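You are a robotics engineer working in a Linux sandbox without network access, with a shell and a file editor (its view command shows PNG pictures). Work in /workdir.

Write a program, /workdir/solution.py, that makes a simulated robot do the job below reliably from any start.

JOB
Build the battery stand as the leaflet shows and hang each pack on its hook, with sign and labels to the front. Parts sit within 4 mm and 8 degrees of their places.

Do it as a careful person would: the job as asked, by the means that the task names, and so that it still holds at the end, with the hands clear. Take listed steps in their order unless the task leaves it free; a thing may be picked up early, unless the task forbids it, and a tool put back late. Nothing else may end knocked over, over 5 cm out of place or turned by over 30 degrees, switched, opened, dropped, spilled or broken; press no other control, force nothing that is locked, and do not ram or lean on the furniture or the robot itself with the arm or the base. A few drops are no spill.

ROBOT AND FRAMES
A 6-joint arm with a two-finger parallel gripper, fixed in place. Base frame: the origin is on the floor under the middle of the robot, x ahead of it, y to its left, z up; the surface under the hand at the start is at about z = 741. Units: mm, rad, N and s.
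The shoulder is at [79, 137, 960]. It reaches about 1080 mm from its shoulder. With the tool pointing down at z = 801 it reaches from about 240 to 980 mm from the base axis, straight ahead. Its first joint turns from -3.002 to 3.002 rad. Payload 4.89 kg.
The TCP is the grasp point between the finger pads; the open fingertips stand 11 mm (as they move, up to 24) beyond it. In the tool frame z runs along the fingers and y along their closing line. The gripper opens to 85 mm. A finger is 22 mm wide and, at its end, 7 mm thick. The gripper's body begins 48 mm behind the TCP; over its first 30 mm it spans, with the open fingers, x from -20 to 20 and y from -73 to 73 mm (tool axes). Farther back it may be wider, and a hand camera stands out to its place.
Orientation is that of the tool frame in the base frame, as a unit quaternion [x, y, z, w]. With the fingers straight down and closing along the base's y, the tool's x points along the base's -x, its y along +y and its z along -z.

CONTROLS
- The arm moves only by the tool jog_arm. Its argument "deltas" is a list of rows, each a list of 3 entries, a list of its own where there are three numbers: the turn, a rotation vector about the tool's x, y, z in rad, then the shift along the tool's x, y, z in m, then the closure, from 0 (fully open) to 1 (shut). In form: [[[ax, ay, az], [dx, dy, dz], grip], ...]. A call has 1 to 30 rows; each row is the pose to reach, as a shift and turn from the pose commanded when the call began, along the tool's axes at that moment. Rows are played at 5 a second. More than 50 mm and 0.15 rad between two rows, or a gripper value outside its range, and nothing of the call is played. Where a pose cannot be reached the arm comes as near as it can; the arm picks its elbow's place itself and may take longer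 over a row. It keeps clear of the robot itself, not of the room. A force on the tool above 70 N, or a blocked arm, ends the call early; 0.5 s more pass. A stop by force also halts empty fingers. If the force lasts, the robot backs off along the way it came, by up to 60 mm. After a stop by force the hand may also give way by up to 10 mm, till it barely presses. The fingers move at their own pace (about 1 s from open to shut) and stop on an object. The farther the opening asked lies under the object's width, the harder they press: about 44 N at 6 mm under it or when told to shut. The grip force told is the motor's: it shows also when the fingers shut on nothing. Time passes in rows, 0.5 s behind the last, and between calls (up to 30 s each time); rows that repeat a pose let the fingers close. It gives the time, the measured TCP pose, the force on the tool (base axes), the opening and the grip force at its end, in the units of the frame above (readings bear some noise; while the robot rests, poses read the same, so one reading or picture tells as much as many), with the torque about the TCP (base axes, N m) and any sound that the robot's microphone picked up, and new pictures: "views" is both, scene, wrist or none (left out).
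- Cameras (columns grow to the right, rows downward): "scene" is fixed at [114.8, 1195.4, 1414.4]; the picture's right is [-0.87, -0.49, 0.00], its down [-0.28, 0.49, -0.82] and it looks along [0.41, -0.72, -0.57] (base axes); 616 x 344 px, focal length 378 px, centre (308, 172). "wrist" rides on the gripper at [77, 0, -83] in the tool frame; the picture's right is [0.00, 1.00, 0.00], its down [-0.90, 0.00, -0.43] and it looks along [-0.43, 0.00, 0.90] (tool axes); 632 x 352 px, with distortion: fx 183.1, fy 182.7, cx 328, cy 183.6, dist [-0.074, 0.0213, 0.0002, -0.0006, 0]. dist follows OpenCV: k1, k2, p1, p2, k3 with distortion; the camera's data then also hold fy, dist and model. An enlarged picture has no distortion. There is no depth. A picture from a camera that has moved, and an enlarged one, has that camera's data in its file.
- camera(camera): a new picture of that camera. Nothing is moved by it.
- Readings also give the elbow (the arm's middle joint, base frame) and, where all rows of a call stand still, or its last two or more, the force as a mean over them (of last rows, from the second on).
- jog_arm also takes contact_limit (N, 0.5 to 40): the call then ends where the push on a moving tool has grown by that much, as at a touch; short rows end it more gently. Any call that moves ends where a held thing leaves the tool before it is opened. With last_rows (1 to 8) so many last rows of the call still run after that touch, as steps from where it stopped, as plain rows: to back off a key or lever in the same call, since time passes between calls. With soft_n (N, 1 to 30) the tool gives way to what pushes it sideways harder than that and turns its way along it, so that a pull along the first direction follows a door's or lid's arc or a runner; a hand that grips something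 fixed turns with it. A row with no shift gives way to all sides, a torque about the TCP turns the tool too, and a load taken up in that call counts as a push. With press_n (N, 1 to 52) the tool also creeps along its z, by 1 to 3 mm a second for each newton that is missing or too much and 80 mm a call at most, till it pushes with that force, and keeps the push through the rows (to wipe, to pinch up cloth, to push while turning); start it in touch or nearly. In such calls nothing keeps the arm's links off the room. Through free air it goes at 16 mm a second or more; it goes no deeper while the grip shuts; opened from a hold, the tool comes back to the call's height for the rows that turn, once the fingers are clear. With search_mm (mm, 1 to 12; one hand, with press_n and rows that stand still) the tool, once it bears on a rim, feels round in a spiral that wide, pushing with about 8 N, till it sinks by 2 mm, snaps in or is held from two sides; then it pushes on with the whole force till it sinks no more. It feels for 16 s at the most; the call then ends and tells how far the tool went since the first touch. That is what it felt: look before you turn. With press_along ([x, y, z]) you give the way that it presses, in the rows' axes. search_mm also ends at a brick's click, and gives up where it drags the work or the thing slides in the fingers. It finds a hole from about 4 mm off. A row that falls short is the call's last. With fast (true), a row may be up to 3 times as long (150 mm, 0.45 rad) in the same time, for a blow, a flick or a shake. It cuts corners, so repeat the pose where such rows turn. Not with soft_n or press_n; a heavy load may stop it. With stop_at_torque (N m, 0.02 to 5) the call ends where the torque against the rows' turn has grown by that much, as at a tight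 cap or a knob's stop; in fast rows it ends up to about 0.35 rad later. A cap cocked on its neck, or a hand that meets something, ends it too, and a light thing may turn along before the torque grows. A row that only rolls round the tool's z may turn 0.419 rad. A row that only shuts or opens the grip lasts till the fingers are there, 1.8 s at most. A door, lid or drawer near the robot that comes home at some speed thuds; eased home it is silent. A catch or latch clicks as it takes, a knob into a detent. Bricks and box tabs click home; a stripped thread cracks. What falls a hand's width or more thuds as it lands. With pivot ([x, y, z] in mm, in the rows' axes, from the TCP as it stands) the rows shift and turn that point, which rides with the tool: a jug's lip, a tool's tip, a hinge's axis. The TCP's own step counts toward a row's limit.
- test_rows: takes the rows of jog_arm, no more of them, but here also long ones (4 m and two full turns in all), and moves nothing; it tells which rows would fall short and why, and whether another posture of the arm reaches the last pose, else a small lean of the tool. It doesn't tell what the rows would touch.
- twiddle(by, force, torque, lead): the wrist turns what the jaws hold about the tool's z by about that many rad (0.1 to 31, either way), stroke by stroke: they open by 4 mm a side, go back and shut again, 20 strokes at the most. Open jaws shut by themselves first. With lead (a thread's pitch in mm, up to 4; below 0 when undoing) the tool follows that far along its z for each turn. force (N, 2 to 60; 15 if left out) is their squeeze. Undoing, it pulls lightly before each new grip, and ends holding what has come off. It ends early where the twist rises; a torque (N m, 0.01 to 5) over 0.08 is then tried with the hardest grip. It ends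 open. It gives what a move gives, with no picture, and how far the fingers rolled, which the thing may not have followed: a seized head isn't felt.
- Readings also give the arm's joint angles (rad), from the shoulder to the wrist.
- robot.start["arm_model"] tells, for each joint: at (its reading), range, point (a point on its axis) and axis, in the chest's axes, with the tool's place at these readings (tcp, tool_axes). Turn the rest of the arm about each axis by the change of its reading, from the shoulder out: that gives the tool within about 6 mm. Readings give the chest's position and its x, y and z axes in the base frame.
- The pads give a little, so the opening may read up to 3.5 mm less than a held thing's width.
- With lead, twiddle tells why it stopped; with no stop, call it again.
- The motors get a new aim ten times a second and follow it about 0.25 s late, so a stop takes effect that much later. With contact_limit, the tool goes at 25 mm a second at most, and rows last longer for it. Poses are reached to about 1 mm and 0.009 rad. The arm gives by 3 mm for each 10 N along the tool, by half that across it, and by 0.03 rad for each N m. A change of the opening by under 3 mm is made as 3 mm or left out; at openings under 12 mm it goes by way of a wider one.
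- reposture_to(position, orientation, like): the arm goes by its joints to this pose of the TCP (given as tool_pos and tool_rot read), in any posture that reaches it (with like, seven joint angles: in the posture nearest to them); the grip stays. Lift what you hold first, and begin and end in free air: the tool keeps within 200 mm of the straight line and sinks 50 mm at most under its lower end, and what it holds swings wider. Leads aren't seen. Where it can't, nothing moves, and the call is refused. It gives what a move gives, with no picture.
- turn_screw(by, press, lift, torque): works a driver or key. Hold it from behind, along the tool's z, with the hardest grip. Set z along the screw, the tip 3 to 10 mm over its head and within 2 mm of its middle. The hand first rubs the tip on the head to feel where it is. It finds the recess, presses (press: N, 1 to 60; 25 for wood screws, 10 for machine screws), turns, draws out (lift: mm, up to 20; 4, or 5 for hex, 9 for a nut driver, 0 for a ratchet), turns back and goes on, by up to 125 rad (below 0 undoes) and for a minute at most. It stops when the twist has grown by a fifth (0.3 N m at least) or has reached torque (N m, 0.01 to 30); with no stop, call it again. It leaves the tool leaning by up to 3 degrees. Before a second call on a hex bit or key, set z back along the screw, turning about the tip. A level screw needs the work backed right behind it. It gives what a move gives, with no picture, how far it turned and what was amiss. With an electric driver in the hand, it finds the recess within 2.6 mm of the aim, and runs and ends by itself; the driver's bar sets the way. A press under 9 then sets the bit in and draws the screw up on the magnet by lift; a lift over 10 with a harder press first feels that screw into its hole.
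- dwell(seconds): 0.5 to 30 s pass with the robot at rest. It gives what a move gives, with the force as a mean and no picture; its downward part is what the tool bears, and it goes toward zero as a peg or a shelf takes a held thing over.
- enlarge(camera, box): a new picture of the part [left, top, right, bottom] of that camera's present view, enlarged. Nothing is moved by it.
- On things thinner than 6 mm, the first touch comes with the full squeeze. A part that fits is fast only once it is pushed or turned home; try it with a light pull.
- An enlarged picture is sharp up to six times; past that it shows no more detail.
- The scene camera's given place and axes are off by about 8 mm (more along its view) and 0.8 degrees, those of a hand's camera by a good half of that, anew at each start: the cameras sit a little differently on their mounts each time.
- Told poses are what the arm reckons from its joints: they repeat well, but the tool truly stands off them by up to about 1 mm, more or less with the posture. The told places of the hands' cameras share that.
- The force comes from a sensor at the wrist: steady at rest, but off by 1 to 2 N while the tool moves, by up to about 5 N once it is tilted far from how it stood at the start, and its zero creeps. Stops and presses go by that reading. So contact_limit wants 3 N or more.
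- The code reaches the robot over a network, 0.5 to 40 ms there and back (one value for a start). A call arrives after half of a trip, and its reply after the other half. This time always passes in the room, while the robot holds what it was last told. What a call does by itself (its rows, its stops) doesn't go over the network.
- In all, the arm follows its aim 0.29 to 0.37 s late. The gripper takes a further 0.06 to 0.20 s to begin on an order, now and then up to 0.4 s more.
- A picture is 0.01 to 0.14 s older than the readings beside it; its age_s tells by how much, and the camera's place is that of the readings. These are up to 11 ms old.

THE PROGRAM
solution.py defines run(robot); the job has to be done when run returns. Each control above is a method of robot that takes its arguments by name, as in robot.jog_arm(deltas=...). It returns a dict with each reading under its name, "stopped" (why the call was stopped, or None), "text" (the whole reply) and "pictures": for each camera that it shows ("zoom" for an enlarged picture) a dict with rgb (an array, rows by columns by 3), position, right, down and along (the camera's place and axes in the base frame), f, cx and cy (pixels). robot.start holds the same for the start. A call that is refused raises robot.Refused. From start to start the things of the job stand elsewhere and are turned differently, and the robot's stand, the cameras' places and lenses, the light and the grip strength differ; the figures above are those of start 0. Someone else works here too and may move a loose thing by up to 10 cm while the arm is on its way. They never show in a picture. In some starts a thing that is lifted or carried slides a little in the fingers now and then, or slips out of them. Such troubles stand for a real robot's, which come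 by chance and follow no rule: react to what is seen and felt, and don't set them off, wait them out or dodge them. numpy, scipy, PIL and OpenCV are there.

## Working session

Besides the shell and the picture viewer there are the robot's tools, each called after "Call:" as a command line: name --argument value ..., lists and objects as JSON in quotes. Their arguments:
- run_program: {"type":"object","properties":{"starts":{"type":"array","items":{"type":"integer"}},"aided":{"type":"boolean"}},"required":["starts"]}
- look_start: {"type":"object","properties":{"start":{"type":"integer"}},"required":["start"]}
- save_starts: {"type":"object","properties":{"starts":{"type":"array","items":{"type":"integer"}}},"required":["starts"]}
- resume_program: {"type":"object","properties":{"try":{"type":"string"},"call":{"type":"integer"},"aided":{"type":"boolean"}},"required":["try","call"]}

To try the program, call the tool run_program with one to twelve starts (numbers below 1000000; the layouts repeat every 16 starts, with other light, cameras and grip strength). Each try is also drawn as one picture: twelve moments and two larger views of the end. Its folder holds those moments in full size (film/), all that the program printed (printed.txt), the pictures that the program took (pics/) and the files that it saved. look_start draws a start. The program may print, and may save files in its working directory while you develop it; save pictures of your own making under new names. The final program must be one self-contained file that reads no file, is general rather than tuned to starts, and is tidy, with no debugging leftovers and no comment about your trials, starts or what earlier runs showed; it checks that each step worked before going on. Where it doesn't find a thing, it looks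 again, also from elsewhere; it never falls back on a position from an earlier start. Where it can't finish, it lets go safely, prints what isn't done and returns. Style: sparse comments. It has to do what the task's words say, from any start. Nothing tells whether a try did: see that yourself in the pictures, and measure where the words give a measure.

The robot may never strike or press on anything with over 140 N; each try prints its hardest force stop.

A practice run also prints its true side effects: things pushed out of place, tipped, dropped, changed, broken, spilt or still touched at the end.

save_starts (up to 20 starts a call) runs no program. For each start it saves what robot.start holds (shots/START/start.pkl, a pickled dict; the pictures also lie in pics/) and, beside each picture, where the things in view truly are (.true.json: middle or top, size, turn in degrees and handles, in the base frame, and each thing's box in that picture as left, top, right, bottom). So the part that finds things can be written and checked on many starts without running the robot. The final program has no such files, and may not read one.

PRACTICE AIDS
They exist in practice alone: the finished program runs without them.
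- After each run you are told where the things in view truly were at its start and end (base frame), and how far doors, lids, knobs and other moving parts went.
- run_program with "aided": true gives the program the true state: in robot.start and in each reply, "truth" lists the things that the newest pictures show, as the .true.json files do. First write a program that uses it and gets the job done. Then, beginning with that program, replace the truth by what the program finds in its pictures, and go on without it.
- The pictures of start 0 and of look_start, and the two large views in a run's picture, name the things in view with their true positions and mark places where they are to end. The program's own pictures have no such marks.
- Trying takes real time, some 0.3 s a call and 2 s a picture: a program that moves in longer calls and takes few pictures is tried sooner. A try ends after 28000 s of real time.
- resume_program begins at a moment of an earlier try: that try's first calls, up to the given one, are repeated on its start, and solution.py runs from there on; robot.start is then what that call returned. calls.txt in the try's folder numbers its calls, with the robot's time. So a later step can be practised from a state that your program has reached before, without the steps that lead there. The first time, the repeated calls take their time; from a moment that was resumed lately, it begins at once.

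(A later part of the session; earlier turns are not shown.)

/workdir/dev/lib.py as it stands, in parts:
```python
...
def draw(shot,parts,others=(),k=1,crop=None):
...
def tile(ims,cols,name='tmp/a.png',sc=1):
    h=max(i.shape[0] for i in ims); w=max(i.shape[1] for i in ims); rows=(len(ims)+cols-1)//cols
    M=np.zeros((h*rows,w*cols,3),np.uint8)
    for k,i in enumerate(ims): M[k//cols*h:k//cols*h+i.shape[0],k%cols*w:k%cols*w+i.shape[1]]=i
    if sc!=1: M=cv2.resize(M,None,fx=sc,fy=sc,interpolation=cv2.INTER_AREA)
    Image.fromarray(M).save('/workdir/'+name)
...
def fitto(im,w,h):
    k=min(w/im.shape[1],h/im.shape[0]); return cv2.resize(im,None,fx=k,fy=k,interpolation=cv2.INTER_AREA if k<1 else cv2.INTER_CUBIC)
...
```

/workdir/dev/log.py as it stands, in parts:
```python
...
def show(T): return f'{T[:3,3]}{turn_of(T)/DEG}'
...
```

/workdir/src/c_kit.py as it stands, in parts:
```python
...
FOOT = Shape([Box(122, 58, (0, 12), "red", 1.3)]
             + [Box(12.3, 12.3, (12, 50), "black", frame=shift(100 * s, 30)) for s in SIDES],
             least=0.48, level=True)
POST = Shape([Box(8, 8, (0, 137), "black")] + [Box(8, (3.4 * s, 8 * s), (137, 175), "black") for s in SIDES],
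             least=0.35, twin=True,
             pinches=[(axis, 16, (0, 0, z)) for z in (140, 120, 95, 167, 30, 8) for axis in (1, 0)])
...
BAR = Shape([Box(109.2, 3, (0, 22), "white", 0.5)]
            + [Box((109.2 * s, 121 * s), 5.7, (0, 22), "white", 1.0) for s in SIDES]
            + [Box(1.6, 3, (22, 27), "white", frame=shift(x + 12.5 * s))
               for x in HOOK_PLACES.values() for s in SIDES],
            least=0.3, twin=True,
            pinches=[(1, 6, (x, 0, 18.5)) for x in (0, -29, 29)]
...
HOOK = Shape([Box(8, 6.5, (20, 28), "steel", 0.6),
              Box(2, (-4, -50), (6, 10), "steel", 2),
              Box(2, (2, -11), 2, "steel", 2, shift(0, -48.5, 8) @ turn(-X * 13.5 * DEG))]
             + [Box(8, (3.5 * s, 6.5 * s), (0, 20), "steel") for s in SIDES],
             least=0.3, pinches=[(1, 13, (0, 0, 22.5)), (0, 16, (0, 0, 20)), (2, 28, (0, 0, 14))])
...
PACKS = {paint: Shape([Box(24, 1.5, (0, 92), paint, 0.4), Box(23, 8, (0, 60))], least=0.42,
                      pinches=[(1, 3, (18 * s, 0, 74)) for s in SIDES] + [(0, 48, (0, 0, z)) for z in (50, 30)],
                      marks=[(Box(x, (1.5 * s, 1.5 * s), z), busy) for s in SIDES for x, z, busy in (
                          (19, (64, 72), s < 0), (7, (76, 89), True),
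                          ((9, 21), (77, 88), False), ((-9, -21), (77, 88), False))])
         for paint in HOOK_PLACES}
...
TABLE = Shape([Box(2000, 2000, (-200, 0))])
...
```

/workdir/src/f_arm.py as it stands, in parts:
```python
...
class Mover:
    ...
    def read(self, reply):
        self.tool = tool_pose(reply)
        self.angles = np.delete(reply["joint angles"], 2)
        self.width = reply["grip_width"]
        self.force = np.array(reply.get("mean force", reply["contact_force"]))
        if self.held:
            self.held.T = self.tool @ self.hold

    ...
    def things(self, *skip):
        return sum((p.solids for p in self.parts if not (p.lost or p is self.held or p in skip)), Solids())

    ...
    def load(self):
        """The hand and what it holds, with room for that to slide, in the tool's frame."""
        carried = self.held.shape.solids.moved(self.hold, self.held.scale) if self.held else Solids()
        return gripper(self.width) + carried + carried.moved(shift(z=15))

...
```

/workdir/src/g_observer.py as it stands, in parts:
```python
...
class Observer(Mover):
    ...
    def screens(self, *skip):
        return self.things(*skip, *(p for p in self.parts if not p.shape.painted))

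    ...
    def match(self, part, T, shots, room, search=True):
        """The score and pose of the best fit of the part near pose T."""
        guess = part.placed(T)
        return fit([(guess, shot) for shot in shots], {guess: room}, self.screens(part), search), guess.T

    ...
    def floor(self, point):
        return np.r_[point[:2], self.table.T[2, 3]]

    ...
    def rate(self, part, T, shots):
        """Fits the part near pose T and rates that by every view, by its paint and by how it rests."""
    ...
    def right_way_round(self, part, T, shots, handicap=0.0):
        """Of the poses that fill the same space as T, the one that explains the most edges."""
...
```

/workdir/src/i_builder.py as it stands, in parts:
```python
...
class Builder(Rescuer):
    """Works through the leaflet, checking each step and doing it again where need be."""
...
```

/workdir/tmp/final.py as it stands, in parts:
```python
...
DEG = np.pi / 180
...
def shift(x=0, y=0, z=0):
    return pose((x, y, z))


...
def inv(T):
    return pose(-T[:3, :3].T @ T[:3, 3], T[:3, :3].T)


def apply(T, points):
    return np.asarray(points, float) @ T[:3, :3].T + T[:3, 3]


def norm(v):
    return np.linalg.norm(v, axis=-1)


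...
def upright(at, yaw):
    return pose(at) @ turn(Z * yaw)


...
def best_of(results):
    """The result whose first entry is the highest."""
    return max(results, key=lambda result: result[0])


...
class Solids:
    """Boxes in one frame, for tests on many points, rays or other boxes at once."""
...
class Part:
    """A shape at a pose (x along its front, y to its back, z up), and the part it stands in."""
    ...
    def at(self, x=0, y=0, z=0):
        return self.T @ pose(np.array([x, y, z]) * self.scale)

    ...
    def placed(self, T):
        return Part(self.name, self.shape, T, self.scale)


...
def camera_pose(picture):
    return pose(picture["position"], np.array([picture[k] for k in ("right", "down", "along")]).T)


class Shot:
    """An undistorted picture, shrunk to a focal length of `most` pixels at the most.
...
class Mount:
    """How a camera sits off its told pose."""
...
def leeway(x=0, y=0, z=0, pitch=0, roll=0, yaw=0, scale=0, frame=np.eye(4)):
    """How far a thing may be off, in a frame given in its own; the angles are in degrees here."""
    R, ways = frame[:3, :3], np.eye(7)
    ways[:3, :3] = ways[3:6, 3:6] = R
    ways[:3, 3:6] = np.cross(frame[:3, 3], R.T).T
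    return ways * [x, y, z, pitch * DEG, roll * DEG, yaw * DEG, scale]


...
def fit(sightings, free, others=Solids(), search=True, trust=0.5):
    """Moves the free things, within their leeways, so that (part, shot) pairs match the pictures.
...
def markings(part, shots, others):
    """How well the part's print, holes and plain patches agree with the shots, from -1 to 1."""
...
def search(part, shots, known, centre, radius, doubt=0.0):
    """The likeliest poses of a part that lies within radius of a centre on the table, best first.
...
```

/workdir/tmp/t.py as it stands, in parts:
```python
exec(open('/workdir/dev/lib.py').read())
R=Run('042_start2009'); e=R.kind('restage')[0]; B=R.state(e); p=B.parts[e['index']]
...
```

```bash
cd /workdir; cat src/d_vision.py; cat dev/lib.py; cat dev/drop.py
```

```text
# ---------------------------------------------------------------- seeing

TINTS = {"red": (4, -4, 0, -1.2), "orange": (4, -4, 0, -1.2), "yellow": (0, 6, -6, -2.7),
         "green": (-6, 6, 0, -0.9), "blue": (-5, 0, 5, -1), "black": (-3, -3, 0, 28.3),
         "white": (-9, 0, 12, -12.7), "steel": (-12, 0, 12, 3.8), "wood": (12, -18, 0, 32)}


def tint(rgb, paint):
    """A number that is positive on this paint, and lower by one or more on what lies around it."""
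    return np.log(rgb + 12) @ np.float32(TINTS[paint][:3]) + TINTS[paint][3]


def camera_pose(picture):
    return pose(picture["position"], np.array([picture[k] for k in ("right", "down", "along")]).T)


class Shot:
    """An undistorted picture, shrunk to a focal length of `most` pixels at the most.

    Shots from one camera share its `mount`; `cover` is the robot's own bulk at the time."""

    def __init__(self, picture, mount, cover, most=np.inf):
        k = min(1.0, most / picture["f"])
        rgb = cv2.resize(picture["rgb"].astype(np.float32), None, fx=k, fy=k, interpolation=cv2.INTER_AREA)
        self.rgb = cv2.GaussianBlur(rgb, (0, 0), 0.7)
        self.told, self.mount, self.cover = camera_pose(picture), mount, cover
        self.f, self.centre = picture["f"] * k, np.array([picture["cx"], picture["cy"]]) * k - 0.5

    @property
    def T(self):
        return self.told @ self.mount.T

    def project(self, points):
        q = apply(inv(self.T), points)
        return q[..., :2] / np.maximum(q[..., 2:], 1) * self.f + self.centre

    def inside(self, pixels, border=3):
        return ((pixels > border) & (pixels < np.array(self.rgb.shape[1::-1]) - 1 - border)).all(axis=-1)

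    def sample(self, pixels, image=None):
        flat = pixels.reshape(len(pixels), -1, 2).astype(np.float32)
        out = cv2.remap(self.rgb if image is None else image, flat, None, cv2.INTER_LINEAR,
                        borderMode=cv2.BORDER_REPLICATE)
        return out.reshape(pixels.shape[:-1] + out.shape[2:])


class Mount:
    """How a camera sits off its told pose."""

    def __init__(self):
        self.T, self.scale = np.eye(4), 1.0


class Edges:
    """A part's edges as a shot should show them, and the contrast found across each."""
    STEP = 0.5

    def __init__(self, part, shot, solids):
        shape, self.part, self.shot = part.shape, part, shot
        eye = shot.T[:3, 3]
        view = unit(apply(inv(part.T), eye) / part.scale - shape.points)
        a, b = (view * shape.a).sum(1), (view * shape.b).sum(1)
        drawn = norm(shape.b) == 0
        crease = (a > 0) & (b > 0)
        out = unit(np.where((crease | drawn)[:, None], shape.a + shape.b,
                            np.abs(b)[:, None] * shape.a + np.abs(a)[:, None] * shape.b))
        local = shape.points + shape.radii[:, None] * out
        keep = drawn | (a * b < 0) | (np.minimum(a, b) > 0.12) & (shape.radii < 1.2)
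        keep &= shot.inside(shot.project(part.world(local)))
        keep[keep] = drawn[keep] | ~solids.hide(part.world((local + 0.5 * (shape.air + view))[keep]), eye)
        self.index = np.flatnonzero(keep)
        self.count = len(self.index)
        self.local, self.crease, self.paints = local[keep], crease[keep], shape.paints[keep]
        self.pixels = shot.project(part.world(self.local))
        self.along = unit(shot.project(part.world(self.local + shape.tangents[keep])) - self.pixels)
        self.normal = self.along[:, ::-1] * (1, -1)
        outward = shot.project(part.world(self.local + out[keep])) - self.pixels
        self.normal *= np.sign((self.normal * outward).sum(1))[:, None]

    def slopes(self, thing):
        """Pixels across each edge for a unit of shift, turn or growth of a part or mount."""
        shot, part = self.shot, self.part
        q = apply(inv(shot.T), part.world(self.local))
        pull = np.c_[self.normal, -(self.normal * q[:, :2]).sum(1) / q[:, 2]] * shot.f / q[:, 2:]
        if thing is shot.mount:
            return -np.c_[pull, np.cross(q, pull), np.zeros(self.count)]
        if thing is not part:
            return np.zeros((self.count, 7))
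        pull = pull @ shot.T[:3, :3].T @ part.T[:3, :3]
        return np.c_[pull, np.cross(self.local * part.scale, pull), (self.local * pull).sum(1)]

    def measure(self, reach):
        self.offsets = np.arange(-reach, reach + 0.1, self.STEP)
        wide = np.arange(-reach - 2.5, reach + 2.6, self.STEP)
        line = self.pixels[:, None] + wide[:, None] * self.normal[:, None]
        rgb = sum(self.shot.sample(line + k * self.along[:, None]) for k in (-1.6, 0, 1.6)) / 3
        slope = norm(rgb[:, 7:-3] - rgb[:, 3:-7])
        contrast = slope / np.sqrt(rgb[:, 5:-5].mean(2) + 30)
        strength = contrast ** 2 / (contrast ** 2 + 0.8) * (0.7 + 0.3 * np.tanh(contrast / 4))
        # A pale part melts into overexposed ground, so an edge that is missing there counts for little.
        glare = np.clip((rgb.mean(2) - 225) / 20, 0, 1) * np.isin(self.paints, ("white", "steel"))[:, None]
        middle = len(wide) // 2
        self.weight = np.where(self.crease, 0.5, 1.0) * (1 - 0.7 * glare[:, middle - 4:middle + 5].min(1))
        for paint in set(self.paints):
            rows = (self.paints == paint) & ~self.crease
            value = tint(rgb[rows], paint)
            strength[rows] *= 0.62 + 0.38 * np.tanh(value[:, :-10] - value[:, 10:] + 2 * glare[rows, 10:])
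        left, right = np.roll(slope, 1, 1), np.roll(slope, -1, 1)
        peak = (slope > left) & (slope >= right) & self.shot.inside(line[:, 5:-5], 1)
        peak &= slope > 0.3 * ndimage.maximum_filter1d(slope, 15, axis=1)
        peak[:, [0, -1]] = False
        self.strength = strength * peak
        self.places = self.offsets + peak * self.STEP * (right - left) / (4 * slope - 2 * (left + right) + 1e-6)

    def spread(self, width):
        """Edge strength by offset, each peak widened to `width` pixels."""
        size = int(2 * width / self.STEP)
        bowl = -0.5 * (np.arange(-size, size + 1) * self.STEP / width) ** 2
        return np.exp(ndimage.grey_dilation(np.log(self.strength + 1e-3), structure=bowl[None]))

    def nearest(self, moved, width):
        merit = self.strength * np.exp(-0.5 * ((self.places - moved[:, None]) / width) ** 2)
        pick = np.arange(self.count), merit.argmax(1)
        return self.places[pick], merit[pick]


def nudge(thing, step):
    thing.T = thing.T @ pose(step[:3]) @ turn(step[3:6])
    thing.scale += step[6]


def leeway(x=0, y=0, z=0, pitch=0, roll=0, yaw=0, scale=0, frame=np.eye(4)):
    """How far a thing may be off, in a frame given in its own; the angles are in degrees here."""
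    R, ways = frame[:3, :3], np.eye(7)
    ways[:3, :3] = ways[3:6, 3:6] = R
    ways[:3, 3:6] = np.cross(frame[:3, 3], R.T).T
    return ways * [x, y, z, pitch * DEG, roll * DEG, yaw * DEG, scale]


def slack(shape):
    """How far a part may be off where it was last seen."""
    angles = np.minimum(1.5 / shape.levers / DEG, 2.5) * (Z if shape.level else 1)
    return leeway(1.5, 1.5, 0.2 if shape.level else 0.8, *angles, frame=pose(shape.centre))


def best_guess(groups, slopes, total):
    """The move, in units of leeway, that lays the most edges onto contrast."""
    swings = np.concatenate([norm(J) for J in slopes])
    picks = -total[None]
    for size in (1.3, 0.4, 0.15, 0.06):
        width = float(np.clip(np.median(swings) * size * 0.2, 1.0, 8))
        tries = np.vstack([picks, picks[RNG.integers(len(picks), size=1200)]
                           + size * RNG.standard_normal((1200, len(total)))])
        merit = 0
        for group, J in zip(groups, slopes):
            rows = np.arange(0, group.count, 1 + len(swings) // 900)
            table = (group.spread(width) * group.weight[:, None])[rows]
            columns = np.rint((J[rows] @ tries.T - group.offsets[0]) / group.STEP).astype(int)
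            merit += np.take_along_axis(table, columns.clip(0, table.shape[1] - 1), 1).mean(0) * group.count
        merit = merit / len(swings) - 0.004 * ((tries + total) ** 2).sum(1)
        picks = tries[np.argsort(-merit)[:20]]
    return picks[0]


def fit(sightings, free, others=Solids(), search=True, trust=0.5):
    """Moves the free things, within their leeways, so that (part, shot) pairs match the pictures.

    Returns the share of the edges that lie on contrast afterwards."""
    total = np.zeros(7 * len(free))
    score = 0.0
    for width in (None, 2.0, 1.2, 1.0)[0 if search else 1:]:
        groups = [Edges(part, shot, part.solids + others + shot.cover) for part, shot in sightings]
        groups = [g for g in groups if g.count]
        if sum(g.count for g in groups) < 12:
            return 0.0
        slopes = [np.hstack([g.slopes(thing) @ room for thing, room in free.items()]) for g in groups]
        for group, J in zip(groups, slopes):
            group.measure(int(3 * width + 1 if width else np.clip(3 * np.percentile(norm(J), 80), 6, 90)))
        step = np.zeros_like(total) if width else best_guess(groups, slopes, total)
        for _ in range(4 if width else 0):
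            found = [g.nearest(J @ step, width) for g, J in zip(groups, slopes)]
            places, merit = (np.concatenate(v) for v in zip(*found))
            J, weight = np.vstack(slopes), np.concatenate([g.weight for g in groups])
            score = merit @ weight / weight.sum()
            weighted = J.T * merit * weight * trust
            step = np.linalg.solve(weighted @ J + np.eye(len(total)), weighted @ places - total)
        total += step
        for (thing, room), share in zip(free.items(), step.reshape(-1, 7)):
            nudge(thing, room @ share)
    return score


def painted_share(part, shots, others):
    """The share of the part's faces that show its paint."""
    spots, normals = part.shape.faces
    points, votes = part.world(spots + 0.1 * normals), [False]
    for shot in shots:
        eye, pixels = shot.T[:3, 3], shot.project(points)
        seen = shot.inside(pixels) & ~(part.solids + others + shot.cover).hide(points, eye)
        seen &= (unit(eye - points) @ part.T[:3, :3] * normals).sum(1) > 0.3
        votes += list(tint(shot.sample(pixels), part.shape.paints[0])[seen] > 0)
    return np.mean(votes)


def colours(part, patch, shot, others):
    """The colours that a shot shows on a patch of a part's front or back; None if it doesn't show."""
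    grid = np.array(list(itertools.product(np.linspace(-1, 1, 25), [0], np.linspace(-1, 1, 9))))
    outward, eye = part.T[:3, 1] * np.sign(patch.frame[1, 3]), shot.T[:3, 3]
    points = part.world(apply(patch.frame, grid * patch.half))
    pixels = shot.project(points)
    seen = shot.inside(pixels) & ~(others + shot.cover).hide(points, eye) & (unit(eye - points) @ outward > 0.2)
    return shot.sample(pixels[seen]) if seen.mean() > 0.5 else None


def markings(part, shots, others):
    """How well the part's print, holes and plain patches agree with the shots, from -1 to 1."""
    votes = []
    for (patch, busy), shot in itertools.product(part.shape.marks, shots):
        rgb = colours(part, patch, shot, others)
        if rgb is not None:
            # Differences between near samples, which a sheen or a soft shadow hardly changes.
            unrest = (rgb[27:] - rgb[:-27]).std(axis=0).mean() / (rgb.mean(axis=0).max() + 12)
            votes.append(np.tanh(np.log(unrest / 0.055 + 1e-6)) * (1 if busy else -1))
    return (np.mean(votes) + min(votes)) / 2 if votes else 0.0
import glob, pickle, sys, time, os
from PIL import Image
for _f in sorted(glob.glob('/workdir/src/*.py')): exec(compile(open(_f).read(),_f,'exec'))
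np.set_printoptions(precision=2,suppress=True,linewidth=170)
def draw(shot,parts,others=(),k=1,crop=None):
    im=cv2.resize((255*(shot.rgb.clip(0,255)/255)**.75).astype(np.uint8),None,fx=k,fy=k,interpolation=cv2.INTER_CUBIC)
    for part in parts:
        e=Edges(part,shot,part.solids+(others or Solids())+shot.cover)
        if not e.count: continue
        e.measure(4); pl,m=e.nearest(np.zeros(e.count),1.)
        for p,w in zip(e.pixels,m):
            cv2.circle(im,tuple(np.rint(((p+.5)*k-.5)*16).astype(int)),12,(0,255,0) if w>.4 else (255,0,255),-1,cv2.LINE_AA,4)
    return im
def tile(ims,cols,name='tmp/a.png',sc=1):
    h=max(i.shape[0] for i in ims); w=max(i.shape[1] for i in ims); rows=(len(ims)+cols-1)//cols
    M=np.zeros((h*rows,w*cols,3),np.uint8)
    for k,i in enumerate(ims): M[k//cols*h:k//cols*h+i.shape[0],k%cols*w:k%cols*w+i.shape[1]]=i
    if sc!=1: M=cv2.resize(M,None,fx=sc,fy=sc,interpolation=cv2.INTER_AREA)
    Image.fromarray(M).save('/workdir/'+name)
def show(T): return f'{T[:3,3]} {turn_of(T)/DEG}'
def merit(sights,others,width):
    tot=0;n=0
    for part,shot in sights:
        e=Edges(part,shot,part.solids+(others or Solids())+shot.cover)
        if e.count:
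            e.measure(int(3*width+1)); tot+=e.nearest(np.zeros(e.count),width)[1]@e.weight; n+=e.weight.sum()
    return tot/max(n,1)
def tune(make,P,sets,refit,plan=((3,2.),(1.5,1.5),(.6,1.),(.4,1.))):
    def put(Q):
        sh=make(**Q)
        for sights,_ in sets:
            for part,_ in sights: part.shape=sh
    for span,width in plan:
        for k in P:
            xs=P[k]+np.linspace(-span,span,9); ys=[]
            for x in xs:
                put({**P,k:x}); ys.append(np.mean([merit(s,o,width) for s,o in sets]))
            P[k]=round(float(xs[np.argmax(ndimage.gaussian_filter1d(ys,.7,mode='nearest'))]),2)
        put(P); r=refit()
    print(P,r)
    return P
def grid(im,u0,u1,v0,v1,k,st=5):
    im=np.ascontiguousarray(im); o=im.copy()
    for u in range(int(np.ceil(u0/st))*st,int(u1),st):
        x=int((u-u0)*k); cv2.line(o,(x,0),(x,9999),(255,0,0) if u%(2*st) else (0,0,255),1)
        if u%(2*st)==0: cv2.putText(im,str(u),(x+2,12),0,.4,(0,0,0),1)
    for v in range(int(np.ceil(v0/st))*st,int(v1),st):
        y=int((v1-v)*k); cv2.line(o,(0,y),(9999,y),(255,0,0) if v%(2*st) else (0,0,255),1)
        if v%(2*st)==0: cv2.putText(im,str(v),(2,y-2),0,.4,(0,0,0),1)
    return cv2.addWeighted(im,.7,o,.3,0)
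def ortho(shot,O,U,V,u0,u1,v0,v1,k,st=5):
    u,v=np.meshgrid(np.arange(u0,u1,1/k),np.arange(v1,v0,-1/k))
    im=shot.sample(shot.project(O+u[...,None]*U+v[...,None]*V)).astype(np.uint8)
    return grid(im,u0,u1,v0,v1,k,st)
SH={'table':TABLE,'pedestal':PEDESTAL,'foot':FOOT,'sign':SIGN,'cross bar':BAR,'bar':BAR,'post':POST,'hook':HOOK,'fb':FRAME_BOARD,'hb':HOOK_BOARD,'leaflet':LEAFLET,'wall':WALL,**{c+' pack':PACKS[c] for c in PACKS}}
NAMES={'post':'forked post','cross bar':'cross bar','sign':'header sign','hook':'display hook','foot':'stand foot','fb':'frame parts board','hb':'hook and battery board',**{c+' pack':'battery pack' for c in PACKS}}
def load_old(f):
    L=pickle.load(open(f,'rb'))
    for r in L:
        m=Mount(); m.T=r['mount']; r['shot']=Shot(r['pic'],m,Solids(*r['cover']),r['most']); ps=[]
        for n,k,T,sc,lost in r['parts']:
            p=Part(n,PACKS[k] if k else SH[n],T,sc); p.lost=lost; p.key=k; ps.append(p)
        r['parts']=ps
    return L
SETS=[f for f in sorted(glob.glob('/workdir/runs/01[12]_*/data.pkl')) if os.path.getsize(f)>1e5]
class Run:
    def __init__(s,d):
        s.d=d=d if d.startswith('/') else '/workdir/runs/'+d; s.name=d.split('/')[-1].replace('_start','/')
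        s.log,s.events=pickle.load(open(d+'/data.pkl','rb')); s.files=sorted(glob.glob(d+'/pics/*_zoom.png'),key=lambda f:int(f.split('/')[-1].split('_')[0]))
    def rgb(s,n):
        r=s.log[n]
        return cv2.imdecode(r['jpg'],1) if 'jpg' in r else np.array(Image.open(s.files[n]).convert('RGB'))
    def shot(s,n,mounts):
        r=s.log[n]; x=Shot({**r['pic'],'rgb':s.rgb(n)},mounts[r['camera']],Solids(*r['cover']),r['most']); x.truth=r['truth']; x.n=n; return x
    def state(s,e):
        B=Builder.__new__(Builder); B.parts=[]
        for n,T,sc,lost in e['parts']:
            p=Part(n,SH[n],T,sc); p.lost=lost; B.parts.append(p)
            if n=='leaflet' and s.name<'015':
                t=[t for r in s.log for t in r['truth'] if 'leaf' in t['name']][0]; p.T=upright(np.r_[t['centre'][:2],t['foot_top_z'][0]],t['yaw']*DEG)
        B.chain=Chain(pickle.load(open('/workdir/shots/%d/start.pkl'%(int(s.name.split('/')[1])%16),'rb'))); B.failed_grips=[]; B.robot=type('R',(),dict(test_rows=lambda **k:dict(text=''))); B.table=B.parts[0]; B.closure=0; B.wall=next((p for p in B.parts if p.name=='wall'),None); B.mounts={}
        for k,T in e['mounts'].items(): B.mounts[k]=Mount(); B.mounts[k].T=T
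        r=s.log[min(e['first'],len(s.log)-1)]; B.tool=e.get('tool',r['tool']); B.width=e.get('width',r['width']); B.aim=B.tool
        for p,b in zip(B.parts,e.get('bases',[])): p.base=None if b is None else B.parts[b]
        B.held=None if e['held'] is None else B.parts[e['held']]
        if B.held: B.hold=inv(B.tool)@B.held.T
        B.shot=lambda n:s.shot(n,B.mounts); it=itertools.count(e['first'])
        B.look=lambda *a,**k:B.shot(next(it)); B.view=B.go=lambda *a,**k:None; B.tour=lambda p,az,*a,**k:az
        return B
    def kind(s,*k): return [e for e in s.events if e['kind'] in k]
def runs(pat): return [Run(os.path.dirname(f)) for p in pat.split(',') for f in sorted(glob.glob(f'/workdir/runs/{p}*/data.pkl'.replace('/*/','/')))]
def true_of(p,shots):
    ts=[t for x in shots for t in x.truth if t['name']==NAMES[p.name]]
    return min(ts,key=lambda t:norm(p.centre-t['centre'])) if ts else None
def label(im,t):
    im=np.ascontiguousarray(im); cv2.putText(im,t,(3,14),0,.45,(0,0,0),3); cv2.putText(im,t,(3,14),0,.45,(255,255,0),1); return im
def fitto(im,w,h):
    k=min(w/im.shape[1],h/im.shape[0]); return cv2.resize(im,None,fx=k,fy=k,interpolation=cv2.INTER_AREA if k<1 else cv2.INTER_CUBIC)
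def gaps(B,T,load,skip=()):
    q=B.chain.joints(T,-.1)
    if q is None: return None
    return q,[(p.name,round(float(g),1)) for p in B.parts if p is not B.held and p not in skip and (g:=load.moved(T).gap(p.solids))<10],[(p.name,round(float(g),1)) for p in B.parts if p is not B.held and (g:=B.chain.links(q).gap(p.solids))<20]
def steps_of(B): return leaflet(next(p for p in B.parts if p.name=='foot'),B.parts)


Logged=Builder
class Builder(Logged):
    def __init__(s,robot):
        super().__init__(robot); s.rng=np.random.default_rng(int(robot.start['pictures']['scene']['rgb'].sum())+SEED)
        s.when=set(s.rng.choice(10,NDROP,replace=False,p=np.array(W)/sum(W)).tolist())
    def go(s,B,route=None):
        k=next((k for k,st in enumerate(s.steps) if st.part is s.held),None)
        if k in s.when:
            s.when.remove(k); route=route or s.route(B)
            if route:
                s.play(route[:1+s.rng.integers(int(len(route)*.85))]); p=s.held
                s.say('DROP',p.name,apply(inv(s.foot.T),p.centre)); s.held=None; p.lost=True
                s.grip(s.width+8); s.play([s.aim]*3); s.grip(0)
                raise Trouble(f"the {p.name} slipped out of the fingers")
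        super().go(B,route)
SEED=9; NDROP=2; W=[1,1,.5,1.3,1.3,1.3,1.5,1.5,1.5,.5]
```

```bash
cd /workdir && cat src/c_kit.py; sed -n '/class Shape/,$p' src/b_parts.py
```

```text
# ---------------------------------------------------------------- the kit, at scale 1

HOOK_PLACES = {"orange": -58, "green": 0, "blue": 58}
HOLE = np.array([0, 0, 82])
PEG = [(0, -72, 12.2), (0, -64, 11.7), (0, -48.5, 8), (0, -32.5, 8)]


def pocket(x, y, inner, top):
    a, b = inner
    return ([Box(a + 3, (s * b, s * (b + 3)), (8, top), "wood", frame=shift(x, y)) for s in SIDES]
            + [Box((s * a, s * (a + 3)), b, (8, top), "wood", frame=shift(x, y)) for s in SIDES])


FOOT = Shape([Box(122, 58, (0, 12), "red", 1.3)]
             + [Box(12.3, 12.3, (12, 50), "black", frame=shift(100 * s, 30)) for s in SIDES],
             least=0.48, level=True)
POST = Shape([Box(8, 8, (0, 137), "black")] + [Box(8, (3.4 * s, 8 * s), (137, 175), "black") for s in SIDES],
             least=0.35, twin=True,
             pinches=[(axis, 16, (0, 0, z)) for z in (140, 120, 95, 167, 30, 8) for axis in (1, 0)])
SLOT = Shape([], least=0.22, outlines=[((x, 3.4 * s, z), (end, 3.4 * s, 175), -s * Y, "black") for s in SIDES
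                                       for x, z, end in ((-8, 175, 8), (-8, 165, -8), (8, 165, 8))])
BAR = Shape([Box(109.2, 3, (0, 22), "white", 0.5)]
            + [Box((109.2 * s, 121 * s), 5.7, (0, 22), "white", 1.0) for s in SIDES]
            + [Box(1.6, 3, (22, 27), "white", frame=shift(x + 12.5 * s))
               for x in HOOK_PLACES.values() for s in SIDES],
            least=0.3, twin=True,
            pinches=[(1, 6, (x, 0, 18.5)) for x in (0, -29, 29)]
            + [(2, 22, (x, 0, 11)) for x in (-29, 29, -110, 110)])
HOOK = Shape([Box(8, 6.5, (20, 28), "steel", 0.6),
              Box(2, (-4, -50), (6, 10), "steel", 2),
              Box(2, (2, -11), 2, "steel", 2, shift(0, -48.5, 8) @ turn(-X * 13.5 * DEG))]
             + [Box(8, (3.5 * s, 6.5 * s), (0, 20), "steel") for s in SIDES],
             least=0.3, pinches=[(1, 13, (0, 0, 22.5)), (0, 16, (0, 0, 20)), (2, 28, (0, 0, 14))])
SIGN = Shape([Box(108, 3, (20, 68), "yellow", 0.5)]
             + [Box((91.2 * s, 108 * s), 3, (0, 20), "yellow") for s in SIDES]
             + [Box((80 * s, 91.2 * s), 5, (0, 20), "yellow") for s in SIDES],
             least=0.42, marks=[(Box(85, (3 * s, 3 * s), (34, 54)), s < 0) for s in SIDES],
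             pinches=[(1, 6, (x, 0, 42)) for x in (0, -29, 29)] + [(2, 48, (x, 0, 44)) for x in (0, -29, 29)])
PACKS = {paint: Shape([Box(24, 1.5, (0, 92), paint, 0.4), Box(23, 8, (0, 60))], least=0.42,
                      pinches=[(1, 3, (18 * s, 0, 74)) for s in SIDES] + [(0, 48, (0, 0, z)) for z in (50, 30)],
                      marks=[(Box(x, (1.5 * s, 1.5 * s), z), busy) for s in SIDES for x, z, busy in (
                          (19, (64, 72), s < 0), (7, (76, 89), True),
                          ((9, 21), (77, 88), False), ((-9, -21), (77, 88), False))])
         for paint in HOOK_PLACES}
FRAME_BOARD = Shape([Box(135, 85, (0, 8), "wood", 0.8)] + pocket(0, 0, (108.6, 5.6), 21)
                    + pocket(0, -62, (121.6, 6.4), 14)
                    + pocket(-50, 60, (8.6, 8.6), 36) + pocket(50, 60, (8.6, 8.6), 36), least=0.2, level=True)
HOOK_BOARD = Shape([Box(120, 90, (0, 8), "wood", 0.8), Box(102, (-18, -12), (8, 42), "wood", 0.5)]
                   + [box for x in (-78, 0, 78) for box in pocket(x, 55, (24.6, 8.6), 26)],
                   least=0.2, level=True)

# Where the parts come on their boards.
RACKS = {FRAME_BOARD: [("post", POST, (-50, 60, 8)), ("post", POST, (50, 60, 8)),
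                       ("cross bar", BAR, (0, -62, 8)), ("sign", SIGN, (0, 0, 8))],
         HOOK_BOARD: [("hook", HOOK, (x, -15, 22)) for x in (-78, 0, 78)]
         + [(f"{paint} pack", PACKS[paint], (x, 55, 8)) for paint, x in zip(PACKS, (0, 78, -78))]}

LEAFLET = Shape([Box(209, (0, 2), (0, 297), "white", frame=shift(0, -93, 2.5) @ turn(-X * 28 * DEG)),
                 Box(208, (-15, 96), (0, 130)), Box(208, (48, 90), (0, 250))], least=0.35, level=True)
# Bounds on the wall and its shelf, from the middle of the table, which is midway between the boards.
WALL = Shape([Box(1500, (335, 600), (0, 1200)), Box(1500, (45, 600), (625, 1200))])
TABLE = Shape([Box(2000, 2000, (-200, 0))])
PEDESTAL = Shape([Box((-160, 170), 150, (0, 1000))])
TABLE_HEIGHT = 741

CAMERA = pose((77, 0.5, -83.2), np.array([[0, 1, 0], [-0.9027, 0, -0.4303], [-0.4303, 0, 0.9027]]).T)
OPEN_HAND = Solids.of([Box(20, 78, (-90, 25)), Box((-56, 108), 24, (-130, -70))])
OPEN_FINGERS = Shape([], outlines=[line for s in SIDES for line in (
    ((-11, 42.5 * s, -24), (-11, 42.5 * s, 4), -s * Y, "black"),
    ((-5, 42.7 * s, 11), (5, 42.7 * s, 11), -s * Y, "black"),
    ((11, 48.95 * s, -1), (11, 48.95 * s, 5), s * Y, "black"),
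    ((10, 43.5 * s, 8.35), (10, 48.5 * s, 8.35), Z, "black"),
    ((16, 9 * s, -51.75), (16, 15 * s, -51.75), Z, "black"))])


def fingertip(width):
    """How far the fingertips stand beyond the TCP at this opening."""
    return np.sqrt(57.15 ** 2 - (width / 2 - 5) ** 2) - 32.7


@functools.lru_cache(maxsize=200)
def gripper(width):
    """The bulk of the hand and its camera at this opening, in the tool's frame."""
    y, z = width / 2, fingertip(width)
    boxes = [Box(20, 20, (-52, -62)), Box(31, 43, (-60, -80)), Box(40, 43, (-80, -150)),
             Box((-46, 42), 42, (-150, -300)), Box((-56, -30), 19, (-79, -121)),
             Box(18, 23, (-29, -1), frame=CAMERA), Box((30, 75), 15, (-98, -128))]
    for s in SIDES:
        boxes += [Box(11, (s * y, s * (y + 6.5)), (z - 4, z - 38)),
                  Box(7, (s * y, s * (y + 6.5)), (z, z - 4)),
                  Box(8, (s * (y + 6), s * (y + 13)), (z - 10, z - 40)),
                  Box(20, (s * (y + 1), s * (y + 16)), (z - 37, -62)),
                  Box(15, (s * (y + 10), s * (y + 34)), (z - 45, z - 68)),
                  Box(15, (s * 20, s * max(y + 34, 65)), (z - 68, -90))]
    return Solids.of(boxes)
class Shape:
    """Boxes, with points inside them and along their edges to look for in pictures.

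    least: the share of its edges that has to show for it to count as seen.
    pinches: (closing axis, width, spot) for each way to grip it, the usual one first.
    marks: (patch, busy) for patches on its front and back that show print or a hole, or are plain.
    twin: it is the same when turned front to back. level: it stands flat on the table."""

    def __init__(self, boxes, least=0.0, outlines=(), pinches=(), marks=(), twin=False, level=False):
        self.boxes, self.least, self.pinches, self.marks = boxes, least, pinches, marks
        self.twin, self.level = twin, level
        self.solids = Solids.of(boxes)
        self.painted = [box for box in boxes if box.paint]
        rows = [row for box in self.painted for row in self.edges(box)]
        for start, end, out, paint in outlines:
            start, end, out = (np.array(v, float) for v in (start, end, out))
            rows += [(p, unit(end - start), out, 0 * out, 0 * out, 0, paint) for p in self.spread(start, end)]
        if rows:
            (self.points, self.tangents, self.a, self.b, self.air,
             self.radii, self.paints) = map(np.array, zip(*rows))
        if self.painted:
            self.corners = np.vstack([apply(box.frame, CUBE * box.half) for box in self.painted])
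            self.centre = (self.corners.min(axis=0) + self.corners.max(axis=0)) / 2
            self.size = np.ptp(self.corners, axis=0)
            self.levers = norm(np.cross(np.eye(3)[:, None], self.points - self.centre)).mean(axis=1)

    def edges(self, box):
        """Rows of point, tangent, the two faces' normals, the way into the open, radius and paint."""
        for i, sa, sb in itertools.product(range(3), SIDES, SIDES):
            j, k = (i + 1) % 3, (i + 2) % 3
            axes, reach = box.frame[:3, :3].T, box.half[i] - box.radius
            if reach < 0.5:
                continue
            a, b = sa * axes[j], sb * axes[k]
            middle = box.frame[:3, 3] + a * box.half[j] + b * box.half[k]
            points = self.spread(middle - reach * axes[i], middle + reach * axes[i])
            sides = np.array([a + b, a - b, b - a])
            vacant = np.array([~self.solids.contain(points + 0.1 * side) for side in sides]).T
            for point, free in zip(points, vacant):
                if free.sum() % 2:
                    radius = box.radius * free[0]
                    yield point - radius * (a + b), axes[i], a, b, sides[free][0], radius, box.paint

    def faces(self):
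        """Spots on the painted faces, and their normals."""
        spots, normals = [], []
        for box, axis, side in itertools.product(self.painted, range(3), SIDES):
            local = RNG.uniform(-0.7, 0.7, (int(2 + 2 * np.sqrt(box.half.prod() / box.half[axis])), 3))
            local[:, axis] = side
            spots += list(apply(box.frame, local * box.half))
            normals += [side * box.frame[:3, axis]] * len(local)
        return np.array(spots), np.array(normals)

    @staticmethod
    def spread(start, end):
        count = int(np.ceil(2.2 * np.sqrt(norm(end - start))))
        return start + np.outer((np.arange(count) + 1) / (count + 1), end - start)


class Part:
    """A shape at a pose (x along its front, y to its back, z up), and the part it stands in."""

    def __init__(self, name, shape, T=np.eye(4), scale=1.0, base=None):
        self.name, self.shape, self.T, self.scale, self.base = name, shape, T, scale, base
        self.lost = self.strayed = False
        self.shots, self.source = [], None

    @property
    def centre(self):
        return self.world(self.shape.centre)

    @property
    def corners(self):
        return self.world(self.shape.corners)

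    @property
    def solids(self):
        return self.shape.solids.moved(self.T, self.scale)

    @property
    def root(self):
        return self.base.root if self.base else self

    def at(self, x=0, y=0, z=0):
        return self.T @ pose(np.array([x, y, z]) * self.scale)

    def world(self, points):
        return apply(self.T, np.array(points) * self.scale)

    def placed(self, T):
        return Part(self.name, self.shape, T, self.scale)
```

```bash
cd /workdir && cat runs/044_start3010/pics/992_zoom.json | head -c 600; echo; cat > dev/p3010.py <<'E'
exec(open('/workdir/dev/lib.py').read())
import json
D='/workdir/runs/044_start3010/pics/'
def pic(f):
    J=json.load(open(f.replace('.png','.json'))); J['rgb']=np.array(Image.open(f).convert('RGB')); return J
files=sorted(glob.glob(D+'*_zoom.png'),key=lambda f:int(f.split('/')[-1].split('_')[0]))
E
python - <<'E'
exec(open('/workdir/dev/p3010.py').read())
c=np.array([551,249,751.]); out=[]
for f in files:
    n=int(f.split('/')[-1].split('_')[0])
    if n<480 or n>760: continue
    J=json.load(open(f.replace('.png','.json'))); T=camera_pose(J); q=apply(inv(T),c); u=q[:2]/q[2]*J['f']+[J['cx'],J['cy']]
    if q[2]>0 and 0<u[0]<2*J['cx'] and 0<u[1]<2*J['cy']: out.append((n,round(q[2]),round(J['f']),(u/[2*J['cx'],2*J['cy']]).round(1).tolist()))
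print(out)
E
```

```text
{"position": [365.8, 150.5, 1083.8], "right": [-0.4492, 0.8935, 0.0085], "down": [0.7149, 0.3536, 0.6031], "along": [0.5359, 0.277, -0.7976], "f": 275.1, "cx": 322.1, "cy": 295.9, "age_s": 0.024}
[(482, 277, 425, [0.9, 0.8]), (486, 297, 605, [0.6, 0.3]), (490, 285, 647, [0.4, 0.3]), (493, 266, 586, [0.5, 0.2]), (496, 243, 267, [0.1, 0.3]), (499, 344, 280, [0.9, 0.4]), (504, 519, 267, [0.6, 0.6]), (510, 469, 431, [0.3, 0.7]), (522, 323, 276, [0.9, 0.3]), (525, 515, 277, [0.4, 0.6]), (535, 493, 436, [0.5, 0.8]), (538, 446, 436, [0.4, 0.7]), (548, 325, 592, [0.5, 0.1]), (551, 280, 592, [0.2, 0.1]), (554, 257, 402, [0.5, 0.1]), (557, 246, 393, [0.6, 0.1]), (561, 314, 385, [0.5, 0.3]), (565, 329, 268, [0.6, 0.4]), (568, 400, 296, [0.5, 0.4]), (572, 346, 278, [0.4, 0.4]), (575, 286, 645, [0.4, 0.3]), (578, 305, 591, [0.5, 0.3]), (582, 268, 601, [0.5, 0.2]), (585, 353, 277, [0.5, 0.4]), (589, 348, 277, [0.5, 0.4]), (593, 354, 296, [0.5, 0.4]), (596, 231, 412, [0.5, 0.3]), (599, 299, 589, [0.5, 0.2]), (602, 236, 437, [0.5, 0.3]), (605, 278, 605, [0.5, 0.3]), (609, 275, 649, [0.5, 0.3]), (612, 284, 583, [0.5, 0.3]), (626, 351, 276, [0.5, 0.4]), (629, 348, 266, [0.5, 0.4]), (633, 352, 276, [0.5, 0.4]), (640, 323, 587, [0.5, 0.1]), (644, 199, 435, [0.6, 0.2]), (647, 180, 431, [0.5, 0.1]), (650, 245, 417, [0.4, 0.3]), (653, 284, 567, [0.5, 0.3]), (657, 284, 595, [0.5, 0.3]), (660, 290, 601, [0.5, 0.3]), (663, 321, 276, [0.5, 0.3]), (667, 383, 277, [0.5, 0.4]), (671, 347, 277, [0.6, 0.4]), (678, 337, 418, [0.3, 0.8]), (683, 274, 428, [0.9, 0.8]), (686, 295, 609, [0.6, 0.3]), (690, 280, 646, [0.4, 0.3]), (694, 262, 584, [0.5, 0.2]), (697, 352, 277, [0.5, 0.4]), (700, 348, 276, [0.5, 0.4]), (704, 353, 296, [0.5, 0.4]), (707, 276, 647, [0.5, 0.3]), (711, 279, 608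, [0.5, 0.3]), (714, 285, 596, [0.5, 0.3]), (728, 350, 277, [0.5, 0.4]), (731, 347, 266, [0.5, 0.4]), (735, 352, 276, [0.5, 0.4]), (741, 325, 592, [0.5, 0.1]), (745, 198, 434, [0.6, 0.2]), (748, 179, 428, [0.5, 0.1]), (752, 244, 417, [0.4, 0.3]), (755, 285, 570, [0.5, 0.3]), (759, 285, 598, [0.5, 0.3])]
```

```bash
cd /workdir && python - <<'E'
exec(open('/workdir/dev/p3010.py').read())
c=np.array([551,249,751.]); ims=[]
for n in (486,490,493,575,578,582):
    J=pic(D+f'{n}_zoom.png'); T=camera_pose(J); q=apply(inv(T),c); u=(q[:2]/q[2]*J['f']+[J['cx'],J['cy']]).astype(int)
    im=np.pad(J['rgb'],((200,200),(200,200),(0,0)))[u[1]+50:u[1]+350,u[0]+50:u[0]+350]
    ims.append(cv2.resize(im,None,fx=1.4,fy=1.4,interpolation=cv2.INTER_CUBIC))
tile(ims,3)
E
```

```text
(no output)
```

View /workdir/tmp/a.png

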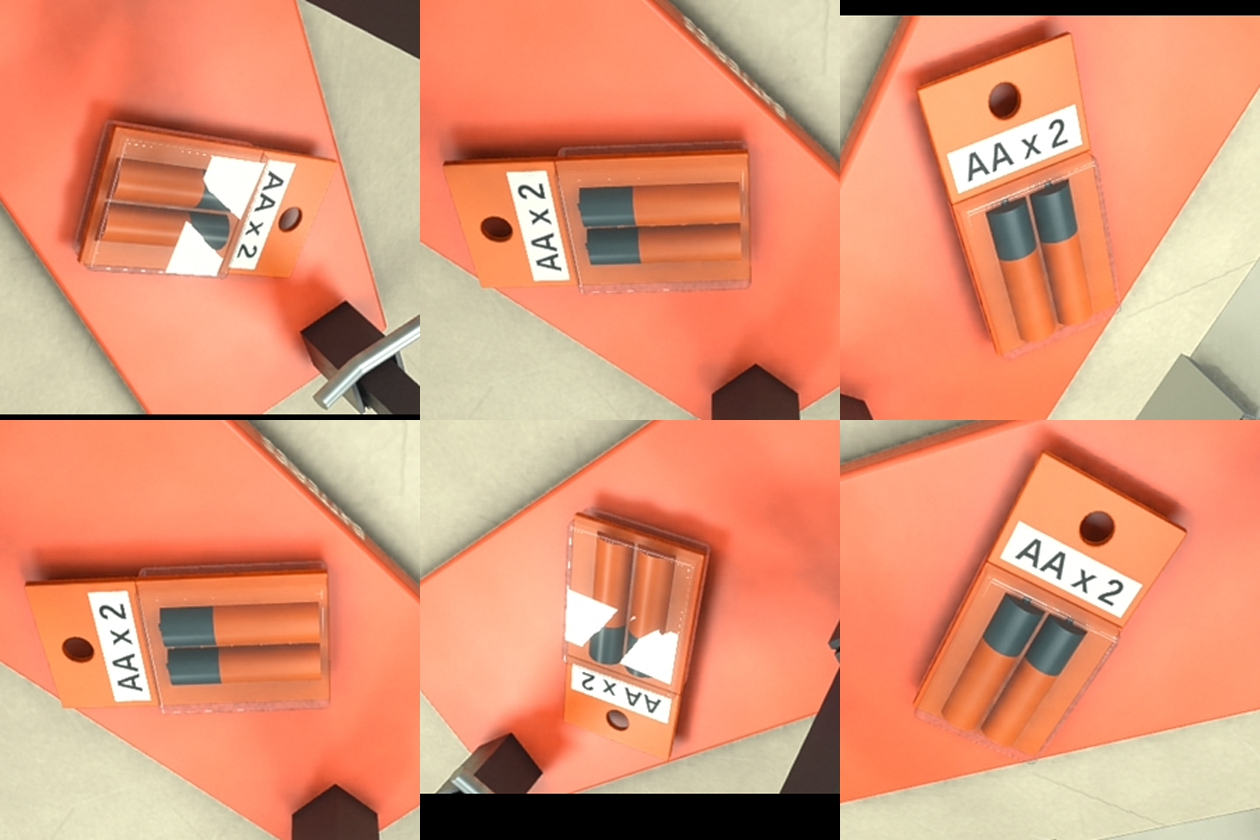

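```bash
cd /workdir && cat >> dev/p3010.py <<'E'
def scale(n):
    J=json.load(open(f'/workdir/shots/{n%16}/pics/000_scene.true.json')); J=J if isinstance(J,list) else next(v for v in J.values() if isinstance(v,list))
    return [t for t in J if t['name']=='stand foot'][0]['size'][0]/244
k=scale(3010); c=np.array([551,249,751.]); mount=Mount()
def shot(n):
    J=pic(D+f'{n}_zoom.png'); return Shot(J,mount,Solids(),apply(inv(camera_pose(J)),c)[2]/0.3)
B=Builder.__new__(Builder); B.held=None
B.table=Part('table',TABLE,shift(z=756-25*k)); foot=Part('foot',FOOT,upright((551,251,756-25*k),132*DEG),k)
pack=Part('orange pack',PACKS['orange'],np.eye(4),k); pack.lost=True
B.parts=[B.table,foot,pack]
SETS=[(486,490,493),(575,578,582),(605,609,612),(653,657,660),(707,711,714)]
S=[[shot(n) for n in s] for s in SETS]; W=[[shot(n) for n in s] for s in [(565,568,572),(585,589,593),(626,629,633)]]
sg=[(foot,x) for s in W for x in s]
for z in (2,1): r=fit(sg,{foot:z*leeway(1,1,1,0,0,.5),mount:z*leeway(1.5,1.5,1.5,.3,.3,.3)})
B.table.T=shift(z=foot.T[2,3])
B.parts+=[Part('post',POST,foot.at(x,30,12),k) for x in (-100,100)]+[Part('bar',BAR,foot.at(0,30,149),k)]+[Part('hook',HOOK,foot.at(x,30,151),k) for x in (-58,0,58)]
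E
cat > tmp/t.py <<'E'
exec(open('/workdir/dev/p3010.py').read())
print(r,show(mount.T),k)
ims=[]
for shots in S:
    poses=[g.T for _,g in search(pack,shots,B.things(),B.floor(c),80)]
    rated=[B.rate(pack,T,shots) for T in poses]
    print([(round(float(a),2),int(norm(pack.placed(T).centre-c))) for a,T in rated])
    T=B.right_way_round(pack,best_of(rated)[1],shots); g=pack.placed(T)
    print('  ',g.centre,T[2,:3],'rate %.2f'%B.rate(pack,T,shots)[0],[round(float(B.match(pack,T,[x],leeway(),False)[0]),2) for x in shots],'mark %.2f'%markings(g,shots,B.screens(pack)))
    ims+=[fitto(draw(x,[g],B.screens(pack)),420,380) for x in shots]
for shots in W:
    print('wide',[(round(float(m),2),int(norm(g.centre-c))) for m,g in search(pack,shots,B.things(),B.floor(c),260)])
tile(ims[:6],3)
E
python tmp/t.py
```

```text
0.7292444495204038 [ 2.22 -5.91  1.59] [-0.56  0.36 -0.3 ] 0.9836065573770492
[(0.32, 4), (0.4, 4), (0.32, 4), (0.23, 26), (0.3, 26), (0.09, 9)]
   [547.1  246.44 750.14] [-0.01 -1.    0.02] rate 0.54 [0.33, 0.54, 0.39] mark 0.85
[(0.37, 4), (0.45, 4), (0.15, 6), (0.31, 26), (0.32, 26), (0.07, 27)]
   [547.01 246.3  750.18] [-0.01 -1.    0.  ] rate 0.54 [0.54, 0.33, 0.41] mark 0.83
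[(0.33, 5), (0.39, 5), (0.6, 5), (0.38, 5), (0.37, 5), (0.3, 28)]
   [546.88 246.18 750.13] [-0.02 -1.    0.01] rate 0.60 [0.38, 0.58, 0.45] mark 0.88
[(0.3, 4), (0.36, 4), (0.27, 26), (0.36, 4), (0.28, 26), (0.35, 26)]
   [546.72 246.34 750.17] [-0.02 -1.    0.01] rate 0.55 [0.45, 0.34, 0.4] mark 0.88
[(0.38, 4), (0.33, 4), (0.23, 26), (0.14, 26), (0.36, 26), (0.59, 5)]
   [546.7  246.19 750.08] [-0.02 -1.    0.01] rate 0.59 [0.56, 0.38, 0.4] mark 0.88
wide [(0.5, 243), (0.46, 243), (0.46, 244), (0.45, 245), (0.44, 246), (0.44, 246)]
wide [(0.37, 231), (0.37, 231), (0.36, 231), (0.34, 232), (0.33, 197), (0.33, 196)]
wide [(0.35, 159), (0.34, 230), (0.34, 169), (0.32, 167), (0.3, 191), (0.3, 215)]
```

```bash
cd /workdir && (cat src/*.py dev/log.py; echo 'Builder.TRIES=6') > solution.py && tail -2 solution.py
```

```text
    print('\n'*3000)
Builder.TRIES=6
```

Call:
run_program --starts '[3010]' --aided true

```text
start 3010: the program ran to its end; ended at 950 s after 622 calls; force stops 0; side effects: none; picture: runs/045_start3010/film.png
truly, at the start (base frame, mm): stand foot middle [546.0, 248.0, 756.0], turned 132.0 degrees; forked post middle [690.0, 582.0, 826.0], turned -98.0 degrees; forked post middle [677.0, 484.0, 826.0], turned -98.0 degrees; cross bar middle [588.0, 397.0, 745.0], turned 175.0 degrees; header sign middle [625.0, 541.0, 773.0], turned -98.0 degrees; display hook middle [534.0, 35.0, 767.0], turned -88.0 degrees; battery pack middle [630.0, -39.0, 785.0], turned -88.0 degrees; display hook middle [536.0, -42.0, 767.0], turned -88.0 degrees; battery pack middle [632.0, -116.0, 785.0], turned -88.0 degrees; display hook middle [538.0, -118.0, 767.0], turned -88.0 degrees; battery pack middle [628.0, 38.0, 785.0],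 turned -88.0 degrees; hook and battery board middle [576.0, -41.0, 752.0], turned -88.0 degrees
truly, at the end (base frame, mm): stand foot middle [546.0, 248.0, 756.0], turned 132.0 degrees; forked post middle [591.0, 156.0, 830.0], turned 132.0 degrees; forked post middle [459.0, 302.0, 830.0], turned -48.0 degrees; cross bar middle [525.0, 229.0, 892.0], turned 132.0 degrees; header sign middle [526.0, 229.0, 933.0], turned 132.0 degrees; display hook middle [583.0, 205.0, 892.0], turned 132.0 degrees; battery pack middle [586.0, 207.0, 848.0], turned 132.0 degrees; display hook middle [544.0, 247.0, 892.0], turned 132.0 degrees; battery pack middle [548.0, 251.0, 848.0], turned 132.0 degrees; display hook middle [507.0, 289.0, 892.0], turned 132.0 degrees; battery pack middle [510.0, 291.0, 848.0], turned 131.0 degrees; hook and battery board middle [576.0, -41.0, 752.0], turned -88.0 degrees
```

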